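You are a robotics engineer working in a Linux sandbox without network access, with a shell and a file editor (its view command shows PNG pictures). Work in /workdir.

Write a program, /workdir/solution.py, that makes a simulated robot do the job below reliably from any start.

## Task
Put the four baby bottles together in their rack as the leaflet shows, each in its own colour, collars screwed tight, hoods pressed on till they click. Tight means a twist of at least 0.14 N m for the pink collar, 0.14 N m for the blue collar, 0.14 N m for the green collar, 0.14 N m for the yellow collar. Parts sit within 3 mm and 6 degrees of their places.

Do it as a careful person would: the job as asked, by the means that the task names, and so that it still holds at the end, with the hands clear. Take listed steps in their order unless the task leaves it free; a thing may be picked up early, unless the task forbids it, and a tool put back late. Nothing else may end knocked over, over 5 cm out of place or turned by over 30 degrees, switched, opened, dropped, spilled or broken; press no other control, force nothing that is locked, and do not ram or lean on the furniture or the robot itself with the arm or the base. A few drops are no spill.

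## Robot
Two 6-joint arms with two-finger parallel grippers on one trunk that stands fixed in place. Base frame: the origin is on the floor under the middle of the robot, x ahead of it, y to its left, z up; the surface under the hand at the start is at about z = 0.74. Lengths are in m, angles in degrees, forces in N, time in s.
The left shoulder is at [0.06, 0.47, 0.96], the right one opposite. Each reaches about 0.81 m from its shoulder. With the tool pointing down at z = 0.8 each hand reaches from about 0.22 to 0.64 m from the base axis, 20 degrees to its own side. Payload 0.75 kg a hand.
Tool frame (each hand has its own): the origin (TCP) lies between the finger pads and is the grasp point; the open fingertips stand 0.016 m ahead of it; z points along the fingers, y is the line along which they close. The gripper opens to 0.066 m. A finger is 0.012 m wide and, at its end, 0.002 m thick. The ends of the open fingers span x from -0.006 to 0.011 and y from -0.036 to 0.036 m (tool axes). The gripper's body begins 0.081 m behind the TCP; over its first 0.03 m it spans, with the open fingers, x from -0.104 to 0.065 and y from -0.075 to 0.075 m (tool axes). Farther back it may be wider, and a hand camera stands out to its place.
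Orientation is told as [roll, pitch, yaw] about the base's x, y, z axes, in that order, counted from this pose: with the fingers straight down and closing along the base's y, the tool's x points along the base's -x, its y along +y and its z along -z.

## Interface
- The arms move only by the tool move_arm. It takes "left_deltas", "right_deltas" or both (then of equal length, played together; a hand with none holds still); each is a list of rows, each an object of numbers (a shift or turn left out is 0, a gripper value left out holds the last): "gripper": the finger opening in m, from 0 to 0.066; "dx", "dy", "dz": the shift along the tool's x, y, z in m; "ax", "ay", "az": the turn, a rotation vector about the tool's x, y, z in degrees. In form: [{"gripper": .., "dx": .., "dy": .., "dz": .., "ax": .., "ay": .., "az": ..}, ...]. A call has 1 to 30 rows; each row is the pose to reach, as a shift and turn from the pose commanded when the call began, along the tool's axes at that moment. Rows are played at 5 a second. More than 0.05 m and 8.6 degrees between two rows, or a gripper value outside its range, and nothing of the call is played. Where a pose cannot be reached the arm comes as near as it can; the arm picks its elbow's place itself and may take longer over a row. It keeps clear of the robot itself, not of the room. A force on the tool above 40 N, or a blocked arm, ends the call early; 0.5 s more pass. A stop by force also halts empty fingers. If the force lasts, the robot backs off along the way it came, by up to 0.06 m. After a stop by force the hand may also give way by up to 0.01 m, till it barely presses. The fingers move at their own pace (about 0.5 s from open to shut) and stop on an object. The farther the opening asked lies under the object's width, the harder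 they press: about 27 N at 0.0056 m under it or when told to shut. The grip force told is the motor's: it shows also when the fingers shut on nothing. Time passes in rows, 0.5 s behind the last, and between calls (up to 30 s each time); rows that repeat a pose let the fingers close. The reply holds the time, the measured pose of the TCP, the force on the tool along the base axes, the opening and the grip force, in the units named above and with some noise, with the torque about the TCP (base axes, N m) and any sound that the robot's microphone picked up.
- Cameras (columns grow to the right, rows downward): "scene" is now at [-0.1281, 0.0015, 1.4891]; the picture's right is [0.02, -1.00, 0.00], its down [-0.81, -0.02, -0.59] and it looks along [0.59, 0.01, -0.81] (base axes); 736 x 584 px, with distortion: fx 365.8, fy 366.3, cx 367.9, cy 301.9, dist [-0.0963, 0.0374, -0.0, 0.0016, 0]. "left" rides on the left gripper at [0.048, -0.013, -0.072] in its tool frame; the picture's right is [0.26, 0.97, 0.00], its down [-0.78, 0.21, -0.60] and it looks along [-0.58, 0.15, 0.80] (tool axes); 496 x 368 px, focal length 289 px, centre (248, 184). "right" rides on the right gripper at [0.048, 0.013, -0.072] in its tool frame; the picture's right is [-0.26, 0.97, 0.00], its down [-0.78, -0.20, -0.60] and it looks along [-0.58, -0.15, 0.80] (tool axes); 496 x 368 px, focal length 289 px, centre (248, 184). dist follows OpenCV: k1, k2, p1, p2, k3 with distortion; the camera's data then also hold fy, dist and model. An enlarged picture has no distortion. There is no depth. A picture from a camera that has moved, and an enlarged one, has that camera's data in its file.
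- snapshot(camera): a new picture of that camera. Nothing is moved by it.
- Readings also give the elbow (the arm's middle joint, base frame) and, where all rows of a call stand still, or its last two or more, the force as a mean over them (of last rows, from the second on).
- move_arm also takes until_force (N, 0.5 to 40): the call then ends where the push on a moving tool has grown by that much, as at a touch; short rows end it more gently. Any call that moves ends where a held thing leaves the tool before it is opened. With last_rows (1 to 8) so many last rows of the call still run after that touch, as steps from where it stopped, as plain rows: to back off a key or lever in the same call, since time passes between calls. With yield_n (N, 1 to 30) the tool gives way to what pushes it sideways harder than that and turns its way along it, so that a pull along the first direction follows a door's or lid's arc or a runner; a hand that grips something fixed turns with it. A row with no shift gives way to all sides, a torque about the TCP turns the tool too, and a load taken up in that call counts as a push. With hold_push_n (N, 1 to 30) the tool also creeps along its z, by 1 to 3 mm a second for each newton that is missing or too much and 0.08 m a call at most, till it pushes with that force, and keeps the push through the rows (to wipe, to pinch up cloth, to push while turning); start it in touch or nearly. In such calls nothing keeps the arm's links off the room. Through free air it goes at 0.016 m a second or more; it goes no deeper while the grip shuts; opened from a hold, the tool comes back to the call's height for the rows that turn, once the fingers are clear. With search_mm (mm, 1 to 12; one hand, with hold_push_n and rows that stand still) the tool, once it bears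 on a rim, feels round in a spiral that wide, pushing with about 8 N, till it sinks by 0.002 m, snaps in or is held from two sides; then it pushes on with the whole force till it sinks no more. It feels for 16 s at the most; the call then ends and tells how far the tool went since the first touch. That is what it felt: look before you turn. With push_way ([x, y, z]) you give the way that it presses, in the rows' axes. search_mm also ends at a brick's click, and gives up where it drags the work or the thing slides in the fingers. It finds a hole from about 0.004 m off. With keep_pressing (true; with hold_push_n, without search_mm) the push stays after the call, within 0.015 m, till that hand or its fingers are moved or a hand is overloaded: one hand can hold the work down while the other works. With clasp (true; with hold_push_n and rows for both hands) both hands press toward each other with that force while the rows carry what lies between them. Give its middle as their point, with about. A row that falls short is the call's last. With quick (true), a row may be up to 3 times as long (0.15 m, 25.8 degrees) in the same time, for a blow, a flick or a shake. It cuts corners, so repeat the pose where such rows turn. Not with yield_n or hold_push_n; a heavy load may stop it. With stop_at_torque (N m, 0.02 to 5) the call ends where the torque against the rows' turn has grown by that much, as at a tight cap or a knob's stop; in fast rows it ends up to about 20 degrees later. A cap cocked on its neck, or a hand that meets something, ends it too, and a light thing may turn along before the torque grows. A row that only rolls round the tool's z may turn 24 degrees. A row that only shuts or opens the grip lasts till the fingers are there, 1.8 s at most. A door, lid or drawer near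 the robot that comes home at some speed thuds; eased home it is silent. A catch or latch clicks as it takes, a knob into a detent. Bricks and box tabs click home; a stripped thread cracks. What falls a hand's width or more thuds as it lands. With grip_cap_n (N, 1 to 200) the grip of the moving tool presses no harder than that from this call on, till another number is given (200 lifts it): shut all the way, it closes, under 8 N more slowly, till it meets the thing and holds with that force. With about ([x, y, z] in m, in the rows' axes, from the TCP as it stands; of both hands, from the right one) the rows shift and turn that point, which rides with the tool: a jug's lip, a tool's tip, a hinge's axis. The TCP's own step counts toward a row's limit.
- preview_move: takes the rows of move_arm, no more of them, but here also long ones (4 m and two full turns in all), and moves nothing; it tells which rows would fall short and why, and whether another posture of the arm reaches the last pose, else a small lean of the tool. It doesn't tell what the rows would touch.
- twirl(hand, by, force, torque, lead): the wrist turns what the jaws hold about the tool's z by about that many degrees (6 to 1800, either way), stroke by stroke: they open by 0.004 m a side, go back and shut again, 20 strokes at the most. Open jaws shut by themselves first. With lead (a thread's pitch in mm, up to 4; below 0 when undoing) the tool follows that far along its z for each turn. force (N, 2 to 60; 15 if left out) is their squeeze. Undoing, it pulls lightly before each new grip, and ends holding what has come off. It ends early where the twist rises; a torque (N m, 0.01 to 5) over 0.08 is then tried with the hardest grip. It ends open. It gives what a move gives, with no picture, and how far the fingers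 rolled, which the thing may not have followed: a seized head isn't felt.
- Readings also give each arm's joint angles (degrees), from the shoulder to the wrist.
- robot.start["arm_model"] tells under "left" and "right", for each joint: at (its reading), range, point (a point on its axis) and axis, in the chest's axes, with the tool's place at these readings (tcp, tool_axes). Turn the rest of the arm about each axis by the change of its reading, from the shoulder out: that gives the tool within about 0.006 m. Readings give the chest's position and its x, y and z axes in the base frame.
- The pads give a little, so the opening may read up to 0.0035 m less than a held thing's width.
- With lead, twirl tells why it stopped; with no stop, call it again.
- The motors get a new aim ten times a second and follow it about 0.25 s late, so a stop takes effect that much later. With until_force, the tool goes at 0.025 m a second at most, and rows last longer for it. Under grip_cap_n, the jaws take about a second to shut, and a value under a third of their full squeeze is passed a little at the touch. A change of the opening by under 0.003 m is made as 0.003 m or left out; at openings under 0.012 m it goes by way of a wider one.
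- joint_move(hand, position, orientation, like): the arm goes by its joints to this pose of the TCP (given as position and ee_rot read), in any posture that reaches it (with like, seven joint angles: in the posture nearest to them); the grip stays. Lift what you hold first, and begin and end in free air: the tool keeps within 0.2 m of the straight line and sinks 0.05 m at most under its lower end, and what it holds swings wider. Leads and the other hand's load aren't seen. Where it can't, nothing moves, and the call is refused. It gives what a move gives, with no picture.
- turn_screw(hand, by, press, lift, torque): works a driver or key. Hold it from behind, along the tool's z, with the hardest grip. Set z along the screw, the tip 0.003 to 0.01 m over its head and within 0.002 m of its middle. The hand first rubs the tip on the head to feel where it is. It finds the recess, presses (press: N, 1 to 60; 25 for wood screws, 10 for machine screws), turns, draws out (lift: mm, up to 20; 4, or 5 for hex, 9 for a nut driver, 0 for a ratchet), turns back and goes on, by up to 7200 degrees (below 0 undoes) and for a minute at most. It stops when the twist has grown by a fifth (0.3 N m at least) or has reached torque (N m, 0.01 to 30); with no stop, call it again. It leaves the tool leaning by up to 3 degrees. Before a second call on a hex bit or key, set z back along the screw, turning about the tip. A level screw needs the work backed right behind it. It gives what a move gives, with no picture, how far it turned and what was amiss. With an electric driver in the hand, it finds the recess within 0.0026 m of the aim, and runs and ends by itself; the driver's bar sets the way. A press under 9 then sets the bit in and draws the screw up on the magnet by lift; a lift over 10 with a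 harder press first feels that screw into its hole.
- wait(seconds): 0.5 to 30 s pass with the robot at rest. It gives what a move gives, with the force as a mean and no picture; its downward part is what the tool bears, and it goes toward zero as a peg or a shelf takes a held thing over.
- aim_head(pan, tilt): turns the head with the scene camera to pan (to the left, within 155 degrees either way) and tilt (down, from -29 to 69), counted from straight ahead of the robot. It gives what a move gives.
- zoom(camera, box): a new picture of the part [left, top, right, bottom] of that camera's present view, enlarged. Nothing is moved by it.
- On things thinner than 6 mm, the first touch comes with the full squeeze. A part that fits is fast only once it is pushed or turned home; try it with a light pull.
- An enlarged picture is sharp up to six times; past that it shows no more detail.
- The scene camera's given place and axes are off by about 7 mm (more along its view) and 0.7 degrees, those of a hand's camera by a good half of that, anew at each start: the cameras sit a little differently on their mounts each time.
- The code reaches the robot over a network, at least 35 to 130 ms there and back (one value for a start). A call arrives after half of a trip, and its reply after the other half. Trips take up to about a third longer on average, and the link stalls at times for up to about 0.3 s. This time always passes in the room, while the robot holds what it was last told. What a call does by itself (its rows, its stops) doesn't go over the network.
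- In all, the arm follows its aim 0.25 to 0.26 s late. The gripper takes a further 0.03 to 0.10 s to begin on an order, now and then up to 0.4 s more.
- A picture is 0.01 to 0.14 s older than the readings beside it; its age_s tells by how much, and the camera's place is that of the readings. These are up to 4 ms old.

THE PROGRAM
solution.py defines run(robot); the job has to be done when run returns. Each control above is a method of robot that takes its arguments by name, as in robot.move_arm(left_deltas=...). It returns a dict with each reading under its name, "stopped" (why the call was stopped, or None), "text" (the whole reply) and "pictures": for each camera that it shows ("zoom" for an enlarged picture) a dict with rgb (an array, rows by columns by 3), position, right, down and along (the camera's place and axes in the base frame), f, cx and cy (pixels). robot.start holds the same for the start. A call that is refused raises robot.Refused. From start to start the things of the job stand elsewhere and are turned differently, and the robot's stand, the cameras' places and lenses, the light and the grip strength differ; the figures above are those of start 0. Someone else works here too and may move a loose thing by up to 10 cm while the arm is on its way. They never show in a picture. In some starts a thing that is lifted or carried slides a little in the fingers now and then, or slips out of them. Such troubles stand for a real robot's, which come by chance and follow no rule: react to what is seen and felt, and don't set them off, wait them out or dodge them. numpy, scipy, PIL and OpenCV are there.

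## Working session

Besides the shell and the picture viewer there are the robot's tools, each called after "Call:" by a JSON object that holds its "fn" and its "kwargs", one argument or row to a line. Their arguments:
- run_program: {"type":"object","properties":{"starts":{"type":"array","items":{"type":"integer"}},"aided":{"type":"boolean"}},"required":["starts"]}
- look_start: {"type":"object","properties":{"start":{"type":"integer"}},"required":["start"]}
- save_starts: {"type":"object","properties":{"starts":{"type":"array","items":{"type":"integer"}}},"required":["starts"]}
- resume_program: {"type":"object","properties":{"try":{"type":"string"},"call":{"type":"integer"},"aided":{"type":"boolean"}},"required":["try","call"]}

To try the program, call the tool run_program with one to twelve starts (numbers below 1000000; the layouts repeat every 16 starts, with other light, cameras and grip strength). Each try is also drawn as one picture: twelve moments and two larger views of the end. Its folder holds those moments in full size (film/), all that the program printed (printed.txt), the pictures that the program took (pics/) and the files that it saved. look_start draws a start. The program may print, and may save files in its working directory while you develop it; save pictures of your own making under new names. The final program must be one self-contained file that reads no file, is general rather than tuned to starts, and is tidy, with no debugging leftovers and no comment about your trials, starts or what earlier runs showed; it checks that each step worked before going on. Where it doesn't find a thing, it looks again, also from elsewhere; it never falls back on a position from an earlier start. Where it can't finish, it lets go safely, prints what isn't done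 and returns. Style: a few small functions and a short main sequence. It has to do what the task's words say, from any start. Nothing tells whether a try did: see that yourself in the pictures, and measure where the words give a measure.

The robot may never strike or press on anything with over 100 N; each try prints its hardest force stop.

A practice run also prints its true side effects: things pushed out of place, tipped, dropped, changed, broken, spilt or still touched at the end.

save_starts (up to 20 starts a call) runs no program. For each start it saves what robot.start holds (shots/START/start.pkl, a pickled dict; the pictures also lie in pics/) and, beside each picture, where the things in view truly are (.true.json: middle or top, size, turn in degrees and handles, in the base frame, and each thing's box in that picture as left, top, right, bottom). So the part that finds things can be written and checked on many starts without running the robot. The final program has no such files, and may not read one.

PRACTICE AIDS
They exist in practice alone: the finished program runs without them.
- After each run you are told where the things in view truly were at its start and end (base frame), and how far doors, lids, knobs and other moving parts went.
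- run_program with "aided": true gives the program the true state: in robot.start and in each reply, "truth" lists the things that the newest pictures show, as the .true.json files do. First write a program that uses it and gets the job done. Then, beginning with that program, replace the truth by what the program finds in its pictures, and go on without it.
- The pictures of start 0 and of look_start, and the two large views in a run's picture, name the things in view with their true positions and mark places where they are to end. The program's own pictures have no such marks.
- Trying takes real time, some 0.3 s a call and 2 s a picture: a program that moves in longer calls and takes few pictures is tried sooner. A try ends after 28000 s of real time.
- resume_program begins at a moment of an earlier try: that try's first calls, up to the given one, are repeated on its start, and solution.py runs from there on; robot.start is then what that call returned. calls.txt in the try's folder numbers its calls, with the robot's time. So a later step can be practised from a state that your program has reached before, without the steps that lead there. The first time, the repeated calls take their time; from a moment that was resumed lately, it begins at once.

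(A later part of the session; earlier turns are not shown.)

```bash
cd /workdir && ls && wc -l src/* && cat build.sh ed.py && cat src/a_geom.py src/b_shapes.py
```

```text
__pycache__
base.py
build.sh
calib.pkl
camfit.pkl
camfit2.pkl
dbg.py
dev.py
e.py
ed.py
exp.py
exp_common.py
kin.py
layouts.pkl
mont.py
o1.txt
o2.txt
pics
plot.py
runs
shots
show.py
show_truth.py
solution.py
src
start0
t1.py
t10.py
t11.py
t12.py
t13.py
t14.py
t15.py
t16.py
t17.py
t18.py
t19.py
t2.py
t20.py
t21.py
t22.py
t23.py
t24.py
t25.py
t3.py
t4.py
t5.py
t6.py
t7.py
t8.py
t9.py
v
vis0.py
vis1.py
  139 src/a_geom.py
   13 src/b_shapes.py
  218 src/c_vision.py
  238 src/d_arm.py
   99 src/e_survey.py
   98 src/f_plan.py
  184 src/g_bench.py
  329 src/h_handle.py
  167 src/i_work.py
   85 src/z_main.py
 1570 total
#!/bin/bash
# build.sh "dict(...)" : src + debug tail with OPT (until=kind, moves=n, resume=(run,call)); build.sh : final (note lines stripped)
if [ -z "$1" ]; then cat src/*.py | grep -v '^ *note(' > solution.py; else (cat src/*.py dbg.py; echo "OPT = $1") > solution.py; fi; python3 -m py_compile solution.py
def sub(f,a,b):
    f='src/'+f if not f.startswith(('dbg','dev')) else f
    import glob
    f=glob.glob(f+'*')[0]
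    s=open(f).read(); assert s.count(a)>=1,(f,a); open(f,'w').write(s.replace(a,b,1))
def redef(f,name,text):
    """replace a top-level def (or method if name starts with spaces)"""
    import glob,re
    f=glob.glob('src/'+f+'*')[0]; s=open(f).read()
    ind=name[:len(name)-len(name.lstrip())]; a=s.index('\n'+ind+'def '+name.strip()+'(')+1
    m=re.search(r'\n\n+(?=(?:'+ind+r')?[^\s])' if ind else r'\n\n\n(?=[^\s])',s[a:]); b=a+m.start() if m else len(s.rstrip('\n'))
    open(f,'w').write(s[:a]+text.strip('\n')+s[b:])
"""Puts four baby bottles together in their rack: bottles, vent tubes, teats, collars, hoods."""
import copy
import itertools
from collections import namedtuple

import cv2
import numpy as np
from scipy.spatial import ConvexHull, cKDTree
from scipy.spatial.transform import Rotation

TABLE = 0.74
UP = np.array([0., 0., 1.])
DOWNWARD = np.diag([-1., 1., -1.])
COLOURS = ('pink', 'blue', 'green', 'yellow')


# ---------------------------------------------------------------- geometry

def turn(vector):
    return Rotation.from_rotvec(vector, degrees=True).as_matrix()


def turn_of(matrix):
    return Rotation.from_matrix(matrix).as_rotvec(degrees=True)


def unit(v):
    return v / np.linalg.norm(v, axis=-1, keepdims=True)


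def norm(v):
    return float(np.linalg.norm(v))


def heading(v):
    return float(np.degrees(np.arctan2(v[1], v[0])))


def wrap(angle):
    return (angle + 180) % 360 - 180


def swing(a, b):
    """The shortest turn that takes direction a to direction b."""
    c = np.cross(a, b)
    return turn(c / max(norm(c), 1e-12) * np.degrees(np.arctan2(norm(c), a @ b)))


class Pose:
    def __init__(self, p, R=np.eye(3)):
        self.p, self.R = np.array(p, float), R

    def __matmul__(self, other):
        return Pose(self.out(other.p), self.R @ other.R)

    def inv(self):
        return Pose(-self.p @ self.R, self.R.T)

    def out(self, points):
        return points @ self.R.T + self.p

    def into(self, points):
        return (points - self.p) @ self.R

    def shifted(self, by):
        return Pose(self.p + by, self.R)

    def turned(self, Q, about):
        return Pose(about + Q @ (self.p - about), Q @ self.R)

    @property
    def axis(self):
        return self.R[:, 2]

    @property
    def lean(self):
        return float(np.degrees(np.arccos(np.clip(self.R[2, 2], -1, 1))))


class Shape:
    """A solid of revolution, given by its profile (r, z) in mm, anticlockwise."""
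    CELL = 0.0002

    def __init__(self, profile):
        self.points = p = np.array(profile, float) / 1000
        self.steps = np.roll(p, -1, 0) - p
        self.normals = unit(self.steps[:, ::-1] * [1, -1])
        self.radius, self.height = p.max(0)
        self.middle = UP * self.height / 2
        self.bound = np.hypot(p[:, 0], p[:, 1] - self.height / 2).max()
        self.skin = np.vstack([np.linspace(a, a + step, int(abs(step[1]) / 0.012) + 1, endpoint=False)
                               for a, step in zip(p, self.steps) if a[0] > 0])
        cells = p / self.CELL + [-0.5, 1.5]
        self.mask = np.zeros(cells.max(0)[::-1].astype(int) + 4, np.uint8)
        cv2.fillPoly(self.mask, [np.round(cells * 16).astype(np.int32)], 1, shift=4)

    def rests(self):
        """The ways it can lie on a flat top, upright first: the lean of its axis and the height of its middle."""
        hull = ConvexHull(np.vstack([self.points, self.points * [-1, 1]]) - [0, self.height / 2])
        lengths = np.linalg.norm(np.diff(hull.points[hull.simplices], axis=1)[:, 0], axis=1)
        return [(0., self.height / 2)] + [(np.degrees(np.arccos(-nz)), -depth) for (nr, nz, depth), length
                                          in zip(hull.equations, lengths) if nr > -0.01 and nz > -0.9 and length > 0.013]

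    def inside(self, q):
        i = np.clip((q[..., 2] / self.CELL + 2).astype(int), 0, self.mask.shape[0] - 1)
        j = np.minimum((np.hypot(q[..., 0], q[..., 1]) / self.CELL).astype(int), self.mask.shape[1] - 1)
        return self.mask[i, j] > 0

    def hits(self, eye, points):
        """How far from the eye the rays through the points first meet the solid (inf if never)."""
        rays = unit(points - eye)
        nearest = rays @ (self.middle - eye)
        near = np.linalg.norm(eye + rays * nearest[:, None] - self.middle, axis=1) < self.bound
        t = nearest[near, None] + np.arange(-self.bound, self.bound, 0.0008)
        far = np.full(len(points), np.inf)
        far[near] = np.where(self.inside(eye + rays[near, None] * t[..., None]), t, np.inf).min(1, initial=np.inf)
        return far

    def contour(self, eye, gap):
        """Points where the line of sight grazes the surface, with their outward normals."""
        rho, found = np.hypot(*eye[:2]) + 1e-9, []
        for i, ((r, z), n, step) in enumerate(zip(self.points, self.normals, self.steps)):
            m = self.normals[i - 1]
            if r > 0 and m[0] * n[1] > m[1] * n[0]:
                a = np.linspace(-np.pi, np.pi, int(2 * np.pi * r / gap) + 2, endpoint=False)
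                g, h = (v[0] * (rho * np.cos(a) - r) + v[1] * (eye[2] - z) for v in (m, n))
                k = g * h < 0
                blend = unit(abs(h[k, None]) * m + abs(g[k, None]) * n)
                found.append(np.c_[np.tile([r, z], (k.sum(), 1)), a[k], blend])
            side = n[0] * r - n[1] * (eye[2] - z)
            if abs(side) < abs(n[0]) * rho and r + step[0] / 2 > 0:
                count, a = int(norm(step) / gap) + 1, np.arccos(side / (n[0] * rho))
                line = self.points[i] + np.outer((np.arange(count) + 0.5) / count, step)
                found += [np.c_[line, np.tile([b, *n], (count, 1))] for b in (a, -a)]
        r, z, a, nr, nz = np.vstack(found).T
        c, s = np.cos(a + np.arctan2(eye[1], eye[0])), np.sin(a + np.arctan2(eye[1], eye[0]))
        return np.c_[r * c, r * s, z], np.c_[nr * c, nr * s, nz]


SHAPES = dict(
    holder=Shape([(0, 0), (7.5, 0), (7.5, 50), (0, 50)]),
    ring=Shape([(26.6, 0), (31.4, 0), (31.4, 19.5), (27.9, 19.5), (26.6, 17.6)]),
    bottle=Shape([(0, 0), (24, 0), (25.5, 3), (25.5, 56), (26, 56), (26, 70), (23.8, 75), (18.8, 82.8), (18.8, 98), (0, 98)]),
    vent=Shape([(0, 0), (2.8, 0), (3.8, 1.5), (3.8, 38), (12.8, 38), (15.8, 40.4), (15.8, 42.7), (18.5, 42.7), (18.5, 45),
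                (7.2, 45), (7.2, 54.5), (5.8, 56), (0, 56)]),
    teat=Shape([(0, 0), (18.3, 0), (18.3, 2.6), (14.8, 2.6), (14.8, 12.3), (11.5, 17), (6, 24.5), (5.1, 31.5), (6, 38),
                (4.2, 41), (2.5, 42), (0, 42)]),
    collar=Shape([(20, 0), (26.4, 0), (26.4, 13.5), (22.6, 13.5), (22.6, 19), (15.8, 19), (15.8, 16.3), (20, 16.3)]),
    hood=Shape([(0, 0), (26.4, 0), (24.2, 41), (22.6, 46), (19.6, 49), (16, 50), (0, 50)]))
VENT_STEM = 0.036
```

```bash
cd /workdir && cat src/c_vision.py src/d_arm.py
```

```text
class Part:
    def __init__(self, kind, colour, pose, squash=1.):
        self.kind, self.colour, self.pose, self.shape, self.squash = kind, colour, pose, SHAPES[kind], squash

    def __str__(self):
        return self.kind if self.kind == self.colour else f'{self.colour} {self.kind}'

    def at(self, pose):
        return Part(self.kind, self.colour, pose, self.squash)

    def shifted(self, by):
        return self.at(self.pose.shifted(by))

    @property
    def middle(self):
        return self.pose.out(self.shape.middle)

    @property
    def bulk(self):
        """The middle of what shows most of it."""
        return self.pose.out(UP * 0.044) if self.kind == 'vent' else self.middle

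    @property
    def in_holder(self):
        return self.kind == 'vent' and self.pose.lean < 20 and 0.009 < self.pose.p[2] - TABLE < 0.025

    def columns(self):
        """Upright cylinders that enclose the part: x, y, radius, top."""
        r, z = self.shape.skin.T
        centres = self.pose.out(np.outer(z, UP))
        return np.c_[centres[:, :2], r, centres[:, 2] + r * norm(self.pose.axis[:2])]

    def hits(self, eye, points):
        return self.shape.hits(self.pose.into(eye) / self.squash, self.pose.into(points) / self.squash)

    def outline(self, eye, others=(), gap=0.002):
        """The stretch of the part's outline that shows against another colour, with its normals."""
        points, normals = self.shape.contour(self.pose.into(eye) / self.squash, gap)
        shown = (points[:, 2] > VENT_STEM) | (not self.in_holder)
        points, normals = self.pose.out(points[shown] * self.squash), normals[shown] @ self.pose.R.T
        beside, far = points + normals * 0.0006, np.linalg.norm(points - eye, axis=1)
        free = np.isinf(self.hits(eye, beside))
        for other in others:
            if norm(np.cross(unit(self.middle - eye), other.middle - eye)) < 2 * self.shape.bound + other.shape.bound:
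                free &= other.hits(eye, beside) > (1e3 if alike(other.colour, self.colour) else far)
        return points[free], normals[free]


# ---------------------------------------------------------------- pictures

TINTS = dict(pink=(5, 15, 0.3), blue=(-118, 10, 0.33), green=(147, 20, 0.3), yellow=(82, 5, 0.42),
             vent=(-67, 10, 0.3), teat=(68, 5, 0.42))  # hue, its leeway, full strength
TINT_AXES = np.array([[1, 1], [-1, 1], [0, -2]]) / np.sqrt([2, 6])


def tint(rgb):
    """A colour without its brightness, as a point in a plane with grey at the origin."""
    return np.log(rgb + np.float32(12)) @ TINT_AXES.astype(np.float32)


def likeness(rgb, colour):
    """How much each pixel has this part colour: 1 for the colour, 0 for grey, less for other colours."""
    (hue, leeway, full), (u, v) = TINTS[colour], np.moveaxis(tint(rgb), -1, 0)
    off = np.radians(np.maximum(abs(wrap(np.degrees(np.arctan2(v, u)) - hue)) - leeway, 0))
    like = np.minimum(np.hypot(u, v) / full, 1) * (np.cos(off) - 1.5 * np.sin(off))
    return np.maximum(like, -0.3) * np.clip(rgb.max(-1) / 20 - 1.5, 0, 1)


def alike(colour, other):
    return colour in TINTS and other in TINTS and abs(TINTS[colour][0] - TINTS[other][0]) < 20


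def is_gripper(rgb):
    return (rgb.max(-1) < 70) & (np.linalg.norm(tint(rgb), axis=-1) < 0.18)


def told_pose(picture):
    u, _, v = np.linalg.svd(np.array([picture['right'], picture['down'], picture['along']]).T)
    return Pose(picture['position'], u @ v)


class View:
    """A picture with the pose of its camera."""

    def __init__(self, picture, pose):
        self.rgb, self.pose = picture['rgb'].astype(np.float32), pose
        self.f, self.centre = picture['f'], np.array([picture['cx'], picture['cy']]) - 0.5
        self.size, self.maps = np.array(self.rgb.shape[1::-1]), {}
        self.smooth = cv2.GaussianBlur(self.rgb, (0, 0), 0.8)
        self.clear = np.pad(~is_gripper(self.smooth)[2:-2, 2:-2], 2).astype(np.float32)

    def seen_from(self, pose):
        view = copy.copy(self)
        view.pose = pose
        return view

    def pixel(self, points):
        q = self.pose.into(points)
        return q[..., :2] / np.maximum(q[..., 2:], 1e-3) * self.f + self.centre

    def on_level(self, pixels, z):
        rays = np.c_[(pixels - self.centre) / self.f, np.ones(len(pixels))] @ self.pose.R.T
        return self.pose.p + rays * (z - self.pose.p[2]) / np.minimum(rays[:, 2:], -1e-3)

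    def shows(self, pixels, margin=3):
        return ((pixels > margin) & (pixels < self.size - margin - 1)).all(-1)

    def sees(self, pixels):
        """Which pixels are in the picture and not on a gripper."""
        return sample(self.clear, pixels) > 0.5

    def scale(self, point):
        """Pixels per metre at this point."""
        return self.f / max(self.pose.into(point)[2], 0.02)

    def like(self, colour):
        if colour not in self.maps:
            self.maps[colour] = likeness(self.smooth, colour)
        return self.maps[colour]

    def edges(self, colour, points, normals, reach):
        """Seeks a colour's border across an outline. Gives the outline points with the borders found."""
        pixels = self.pixel(points)
        across = unit(self.pixel(points + normals * 1e-4) - pixels + 1e-9)
        t = np.arange(-reach - 4, reach + 4.1, 0.5)
        lines = pixels[:, None] + across[:, None] * t[:, None]
        rgb = np.mean([sample(self.rgb, lines + k * across[:, None, ::-1] * [-1, 1]) for k in (-1, 0, 1)], 0)
        like = likeness(rgb, colour)
        contrast = np.linalg.norm(rgb[:, 10:-6] - rgb[:, 6:-10], axis=2)
        drop = (like[:, :-16] + like[:, 3:-13] - like[:, 16:] - like[:, 13:-3]) / 2
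        drop *= ~is_gripper(rgb[:, 16:]) & ~is_gripper(rgb[:, :-16])
        rows, last = np.arange(len(points)), contrast.shape[1] - 2
        j = np.clip((drop * contrast).argmax(1), 1, last)
        for _ in range(2):
            j = np.clip(j + np.argmax([contrast[rows, j + k] for k in (-1, 0, 1)], 0) - 1, 1, last)
        a, b, c = (contrast[rows, j + k] for k in (-1, 0, 1))
        offset = t[8:-8][j] + 0.5 * np.clip((a - c) / (2 * (a - 2 * b + c) - 1e-4), -1, 1)
        found = pixels + across * offset[:, None]
        good = (drop[rows, j] > 0.2) & (b > 8) & self.shows(found)
        return points[good], found[good], across[good]


def sample(image, pixels):
    grid = np.clip(pixels, -1e4, 1e4).astype(np.float32)
    return cv2.remap(image, grid[..., 0], grid[..., 1], cv2.INTER_LINEAR, borderMode=cv2.BORDER_REPLICATE)


def match(view, part, shifts, others=()):
    """From 0 to 1, for each shift of the part: its colour lies inside of its outline and not outside."""
    points, normals = part.outline(view.pose.p, others, gap=0.004)
    if len(points) < 6:
        return np.zeros(len(shifts))
    margin = max(0.002, 2 / view.scale(part.middle))
    inner, outer = (view.pixel(points + side * normals + shifts[:, None]) for side in (-margin, margin))
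    seen = view.sees(inner) & view.sees(outer)
    inner, outer = sample(view.like(part.colour), inner), sample(view.like(part.colour), outer)
    gain = np.clip((inner - outer) / 0.4, -0.5, 1) * np.clip(inner / 0.4 + 0.3, 0, 1)
    return (gain * seen).sum(1) / np.maximum(seen.sum(1), 0.7 * len(points))


def seek(view, parts, radius, others=(), plane=np.eye(3)[:2]):
    """The shift of the parts within a radius, level or in a plane, that matches best, and how well."""
    shift = np.zeros(3)
    for span, count in ((radius, min(int(radius / 0.002) + 1, 24)), (0.003, 3)):
        steps = np.linspace(-span, span, 2 * count + 1)
        shifts = np.array(list(itertools.product(steps, steps))) @ plane
        scores = np.mean([match(view, part.shifted(shift), shifts,
                                [*others, *(p.shifted(shift) for p in parts if p is not part)]) for part in parts], 0)
        shift = shift + shifts[scores.argmax()]
    return shift, scores.max()


def robust_step(J, r):
    """The step that brings the misses r down, with little heed to the wild ones."""
    step = np.zeros(J.shape[1])
    for _ in range(6):
        w = (1 + ((r + J @ step) / 1.5) ** 2) ** -0.5
        step = -np.linalg.solve((J.T * w) @ J, (J.T * w) @ r)
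    return step


def fit(views, part, spread, others=(), reaches=(4, 2.5, 1.5, 1.5), prior=None, axes=np.eye(3)):
    """Fits the part's outline to the pictures. Spread: how far off its pose may be, as mm along the axes and
    degrees of lean. Gives the part, the share of its outline that fits, and the information matrix."""
    prior = prior or part
    weight, x = 1 / np.square(spread, dtype=float), np.zeros(5)
    x[:3], x[3:] = (part.middle - prior.middle) @ axes * 1000, (turn_of(part.pose.R @ prior.pose.R.T) @ prior.pose.R)[:2]

    def posed(y):
        return prior.pose.turned(turn(prior.pose.R[:, :2] @ y[3:]), prior.middle).shifted(axes @ y[:3] / 1000)

    for reach in reaches:
        found, expected = [], 0
        for view in views:
            points, normals = part.outline(view.pose.p, others, gap=0.0015)
            if len(points):
                mm = view.scale(part.middle) / 1000
                pixels = view.pixel(points + normals * 0.001)
                expected += view.sees(pixels[None]).sum()
                points, pixels, across = view.edges(part.colour, points, normals, max(2, round(reach * mm)))
                found.append((view, part.pose.into(points), pixels, across / max(mm, 1.5) / 0.3))
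        if sum(len(f[1]) for f in found) < 12:
            return part, 0., np.diag(weight)

        def misses(y):
            pose = posed(y)
            return np.concatenate([((v.pixel(pose.out(q)) - e) * n).sum(1) for v, q, e, n in found])

        for _ in range(4):
            r = misses(x)
            J = np.array([misses(x + 0.01 * e) - r for e in np.eye(5)]).T / 0.01
            w = 0.25 / (1 + (r / reach) ** 2)
            information = (J.T * w) @ J + np.diag(weight)
            x = x - np.linalg.solve(information, (J.T * w) @ r + weight * x)
        part = part.at(posed(x))
    return part, min(1., (abs(misses(x)) < 2.5).sum() / max(expected, 30)), information


# ---------------------------------------------------------------- the arms

class Trouble(Exception):
    """A step did not work."""


JOINTS = [0, 1, 3, 4, 5, 6]
OPEN = 0.066
WRIST = np.array([0, 0, -0.2])
REACH = 0.598


class Arm:
    """One arm. Poses are those of the real tool: the readings put right by the arm's calibration."""
    SPREAD = np.array([2, 2, 2, 3, 3, 2, 0.05, 0.05, 3, 3, 3, 0.3, 0.3, 0.3])
    STIFFNESS = np.array([4, 4, 4, 2, 2, 2])

    def __init__(self, rig, side):
        self.rig, self.side = rig, side
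        start = rig.robot.start
        model, chest = start['arm_model'][side], np.array(start['chest position'])
        self.axes, self.pivots = unit(np.array(model['axis'])[JOINTS]), np.array(model['point'])[JOINTS] + chest
        self.zero, self.limits = np.array(model['at'])[JOINTS], np.array(model['range'])[JOINTS] + [4, -4]
        self.tool = Pose(model['tcp'] + chest, Rotation.from_matrix(np.array(model['tool_axes']).T).as_matrix())
        self.mount = self.tool.inv() @ told_pose(start['pictures'][side])
        self.shoulder = self.pivots[1]
        self.errors = np.zeros(14)
        self.q, self.aim, self.strain = self.zero.copy(), self.zero.copy(), np.zeros(6)
        self.held, self.held_width, self.parked = None, 0., False

    def chain(self, q):
        """The tool's pose at these joint angles, and its Jacobian (mm and degrees per degree)."""
        R, t, axes, pivots = np.eye(3), np.zeros(3), [], []
        for axis, pivot, Q in zip(self.axes, self.pivots, turn(self.axes * (q - self.zero)[:, None])):
            axes.append(R @ axis)
            pivots.append(R @ pivot + t)
            R, t = R @ Q, t + R @ (pivot - Q @ pivot)
        pose = Pose(t, R) @ self.tool
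        return pose, np.c_[np.radians(np.cross(axes, pose.p - pivots)) * 1000, axes].T

    def real(self, q, errors=None):
        """As chain, with the joints' offsets and their sag."""
        errors = self.errors if errors is None else errors
        bent = q + errors[:6]
        bent[1:3] += errors[6:8] * (self.chain(q)[1][2, 1:3] + [8, 5])
        return self.chain(bent)

    def eye(self, errors=None):
        """The hand camera's pose on the tool."""
        errors = self.errors if errors is None else errors
        return Pose(self.mount.p + errors[8:11] / 1000, turn(errors[11:]) @ self.mount.R)

    def solve(self, goal, q, model=None):
        """Joint angles near q for the goal, and by how many mm or degrees they miss it."""
        for _ in range(25):
            pose, J = (model or self.real)(q)
            miss = np.r_[(goal.p - pose.p) * 1000, turn_of(goal.R @ pose.R.T)]
            if abs(miss).max() < 0.01:
                break
            step = np.linalg.solve(J.T @ J + 1e-4 * np.eye(6), J.T @ miss)
            q = q + step * min(1, 15 / abs(step).max())
        return q, abs(miss).max()

    def posture(self, goal):
        """Joint angles for the goal with the elbow up and the wrist bent; None if there are none."""
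        q = np.array([self.zero[0], 25, 70, 0, 70, 0.])
        q[0] += self.axes[0, 2] * wrap(heading(goal.out(WRIST) - self.shoulder) - heading(self.chain(q)[0].p - self.shoulder))
        pose, J = self.chain(q)
        q[5] = heading(swing(goal.axis, pose.axis) @ goal.R[:, 0] @ pose.R) * (J[3:, 5] @ pose.axis)
        q, miss = self.solve(goal, q)
        q[5] = wrap(q[5])
        fits = miss < 1 and q[4] > 10 and abs(q[3]) < 125 and (q == np.clip(q, *self.limits.T)).all()
        return q if fits else None

    def stretch(self, pose):
        return norm(pose.out(WRIST) - self.shoulder)

    def within_reach(self, pose):
        """The pose, drawn toward the shoulder as far as it takes to reach it."""
        way = pose.out(WRIST) - self.shoulder
        spare = np.sqrt(max(REACH ** 2 - way[2] ** 2, 0)) - norm(way[:2])
        return pose.shifted(unit(way * [1, 1, 0]) * min(spare, 0))

    def angles(self, told, q):
        """Joint angles that fit a told pose of the tool better than the rounded readings q do."""
        pose, J = self.chain(q)
        miss, w = np.r_[(told.p - pose.p) * 1000, turn_of(told.R @ pose.R.T)], np.array([1, 1, 1, 2, 2, 2])
        return q + np.linalg.solve((J.T * w ** 2) @ J + np.eye(6), J.T @ (miss * w ** 2))

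    def read(self, reply):
        R = Rotation.from_euler('xyz', reply[self.side + '_ee_rot'], degrees=True).as_matrix() @ DOWNWARD
        self.q = self.angles(Pose(reply[self.side + '_position'], R), np.array(reply[self.side + '_joint angles'])[JOINTS])
        self.width, self.force = reply[self.side + '_grip_width'], np.array(reply[self.side + '_force'])
        self.twist = R[:, 2] @ reply[self.side + '_torque']

    @property
    def pose(self):
        return self.real(self.q)[0]

    @property
    def load(self):
        """The held part where it is now."""
        return self.held.at(self.pose @ self.held.pose)

    def facing(self, point, tilt=0., yaw=0., roll=0.):
        """A pose at the point, the fingers leaning away from the shoulder by tilt."""
        R = turn(UP * (heading(point - self.shoulder) + yaw)) @ turn([0, -tilt, 0]) @ turn(UP * roll) @ DOWNWARD
        return Pose(point, R)

    def play(self, q):
        """How far each joint's aim has to lie off it to move it backward and forward against friction and weight."""
        lever = -self.chain(q)[1][2, 1]
        return (np.array([-0.16, -1.15 - 0.165 * lever, -0.9, -0.15, -0.18, -0.18]),
                np.array([0.19, 0.35 - 0.062 * lever, 0.05, 0.15, 0.2, 0.18]))

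    def line(self, goals, step):
        """Joint angles along straight lines through the goals."""
        path = [self.q]
        for goal in goals:
            first = path[-1]
            start = self.real(first)[0]
            last = self.posture(goal) if norm(turn_of(goal.R @ start.R.T)) > 20 else None
            last, miss = self.solve(goal, first if last is None else last)
            if miss > 3:
                raise Trouble('a pose is out of reach')
            count = int(max(norm(goal.p - start.p) / step, abs(last - first).max() / 7, norm(turn_of(goal.R @ start.R.T)) / 7)) + 1
            for share in np.arange(1, count + 1) / count:
                q = first + share * (last - first)
                path.append(self.solve(self.within_reach(Pose(start.p + share * (goal.p - start.p), self.real(q)[0].R)), q)[0])

    def follow(self, path, push=0., grip=None, rest=0, **options):
        """Plays a path of joint angles. Each aim leads its joint by the joint's play and by what it takes
        to push downward with this force."""
        aims, reached, way = [], path[0] + self.strain, np.zeros(6)
        loaded = self.strain.any() or push
        for q in path[1:]:
            self.strain = -push * np.degrees(self.chain(q)[1][2]) / 1000 / self.STIFFNESS
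            moves = abs(q + self.strain - reached) > [0.03, 0.03, 0.04, 0.1, 0.1, 0.3]
            way, reached = np.where(moves, np.sign(q + self.strain - reached), way), np.where(moves, q + self.strain, reached)
            back, forth = self.play(q)
            lead = (back + forth) / 2 + way * (forth - back) / 2
            aims.append(reached + lead)
        reply = self.play_aims(aims + aims[-1:] * rest, grip, **options)
        if reply['stopped']:
            self.strain = np.zeros(6)
        elif not loaded:
            slack = self.aim - self.q
            self.aim += np.where(way, 0.5 * (lead - slack), np.clip(slack, back - 0.1, forth + 0.1) - slack)
        if self.held and self.width < 0.5 * self.held_width:
            part, self.held = self.held, None
            raise Trouble(f'the {part} slipped out')
        return reply

    def play_aims(self, aims, grip, **options):
        dense = [self.aim]
        for aim in aims:
            a, b = self.chain(dense[-1])[0], self.chain(aim)[0]
            count = int(max(norm(b.p - a.p) / 0.047, norm(turn_of(b.R @ a.R.T)) / 8.2)) + 1
            dense += list(np.linspace(dense[-1], aim, count + 1)[1:])
        for first in range(1, len(dense), 30):
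            rows, origin = [], self.chain(self.aim)[0].inv()
            for aim in dense[first:first + 30]:
                step = origin @ self.chain(aim)[0]
                rows.append(dict(zip(('dx', 'dy', 'dz', 'ax', 'ay', 'az'), map(float, np.r_[step.p, turn_of(step.R)]))))
            if grip is not None:
                rows = [dict(row, gripper=float(grip)) for row in rows]
            reply = self.rig.call('move_arm', **{self.side + '_deltas': rows}, **options)
            self.aim = self.q.copy() if reply['stopped'] else aim.copy()
            if reply['stopped']:
                break
        return reply

    def move(self, *goals, step=0.035, **options):
        return self.follow(self.line(goals, step), **options)

    def settle(self, goal, within=0.001, tries=5, point=np.zeros(3)):
        """Corrects until a point on the tool is this near to where the goal has it."""
        for _ in range(tries):
            if norm(self.pose.out(point) - goal.out(point)) < within:
                break
            self.move(goal)

    def grip(self, width, **options):
        return self.rig.call('move_arm', **{self.side + '_deltas': [{'gripper': float(width)}]}, **options)

    def look(self, point=None, size=None):
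        """A picture by the hand camera; of this size in m around the point, if one is given."""
        picture = self.rig.picture(self.side, self.pose @ self.eye(), self.rig.robot.start['pictures'][self.side], point, size)
        self.q = self.angles(told_pose(picture) @ self.mount.inv(), self.q)
        self.view = view = View(picture, self.pose @ self.eye())
        view.q, view.arm = self.q, self
        return view


class Rig:
    def __init__(self, robot):
        self.robot = robot
        self.left, self.right = self.arms = Arm(self, 'left'), Arm(self, 'right')
        self.head = robot.start['pictures']['scene']
        self.errors, self.clicks = np.zeros(6), 0
        self.hear(robot.start)

    def hear(self, reply):
        self.last = reply
        self.clicks += any(line.startswith('heard') and ('snap' in line or 'click' in line) for line in reply['text'].split('\n'))
        for arm in self.arms:
            arm.read(reply)
        return reply

    def call(self, control, **arguments):
        return self.hear(getattr(self.robot, control)(**arguments))

    def other(self, arm):
        return self.right if arm is self.left else self.left

    def eye(self, errors=None):
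        errors = self.errors if errors is None else errors
        return told_pose(self.head) @ Pose(errors[:3] / 1000, turn(errors[3:]))

    def picture(self, camera, pose, lens, point, size):
        if point is None:
            return self.robot.snapshot(camera=camera)['pictures'][camera]
        q, whole = pose.into(point), np.array(lens['rgb'].shape[1::-1])
        flat = q[:2] / q[2]
        flat *= 1 + np.polyval([*lens.get('dist', [0, 0])[1::-1], 0], flat @ flat)
        half = whole / 2 * np.clip(size / q[2] * lens['f'] / whole[1], 1 / 6, 1)
        centre = np.clip(flat * lens['f'] + [lens['cx'], lens['cy']], half, whole - half)
        box = [int(round(v)) for v in (*(centre - half), *(centre + half))]
        return self.robot.zoom(camera=camera, box=box)['pictures']['zoom']

    def look(self, point, size):
        """A picture by the head's camera, of this size in m around the point."""
        view = View(self.picture('scene', self.eye(), self.head, point, size), self.eye())
        view.arm = None
        return view
```

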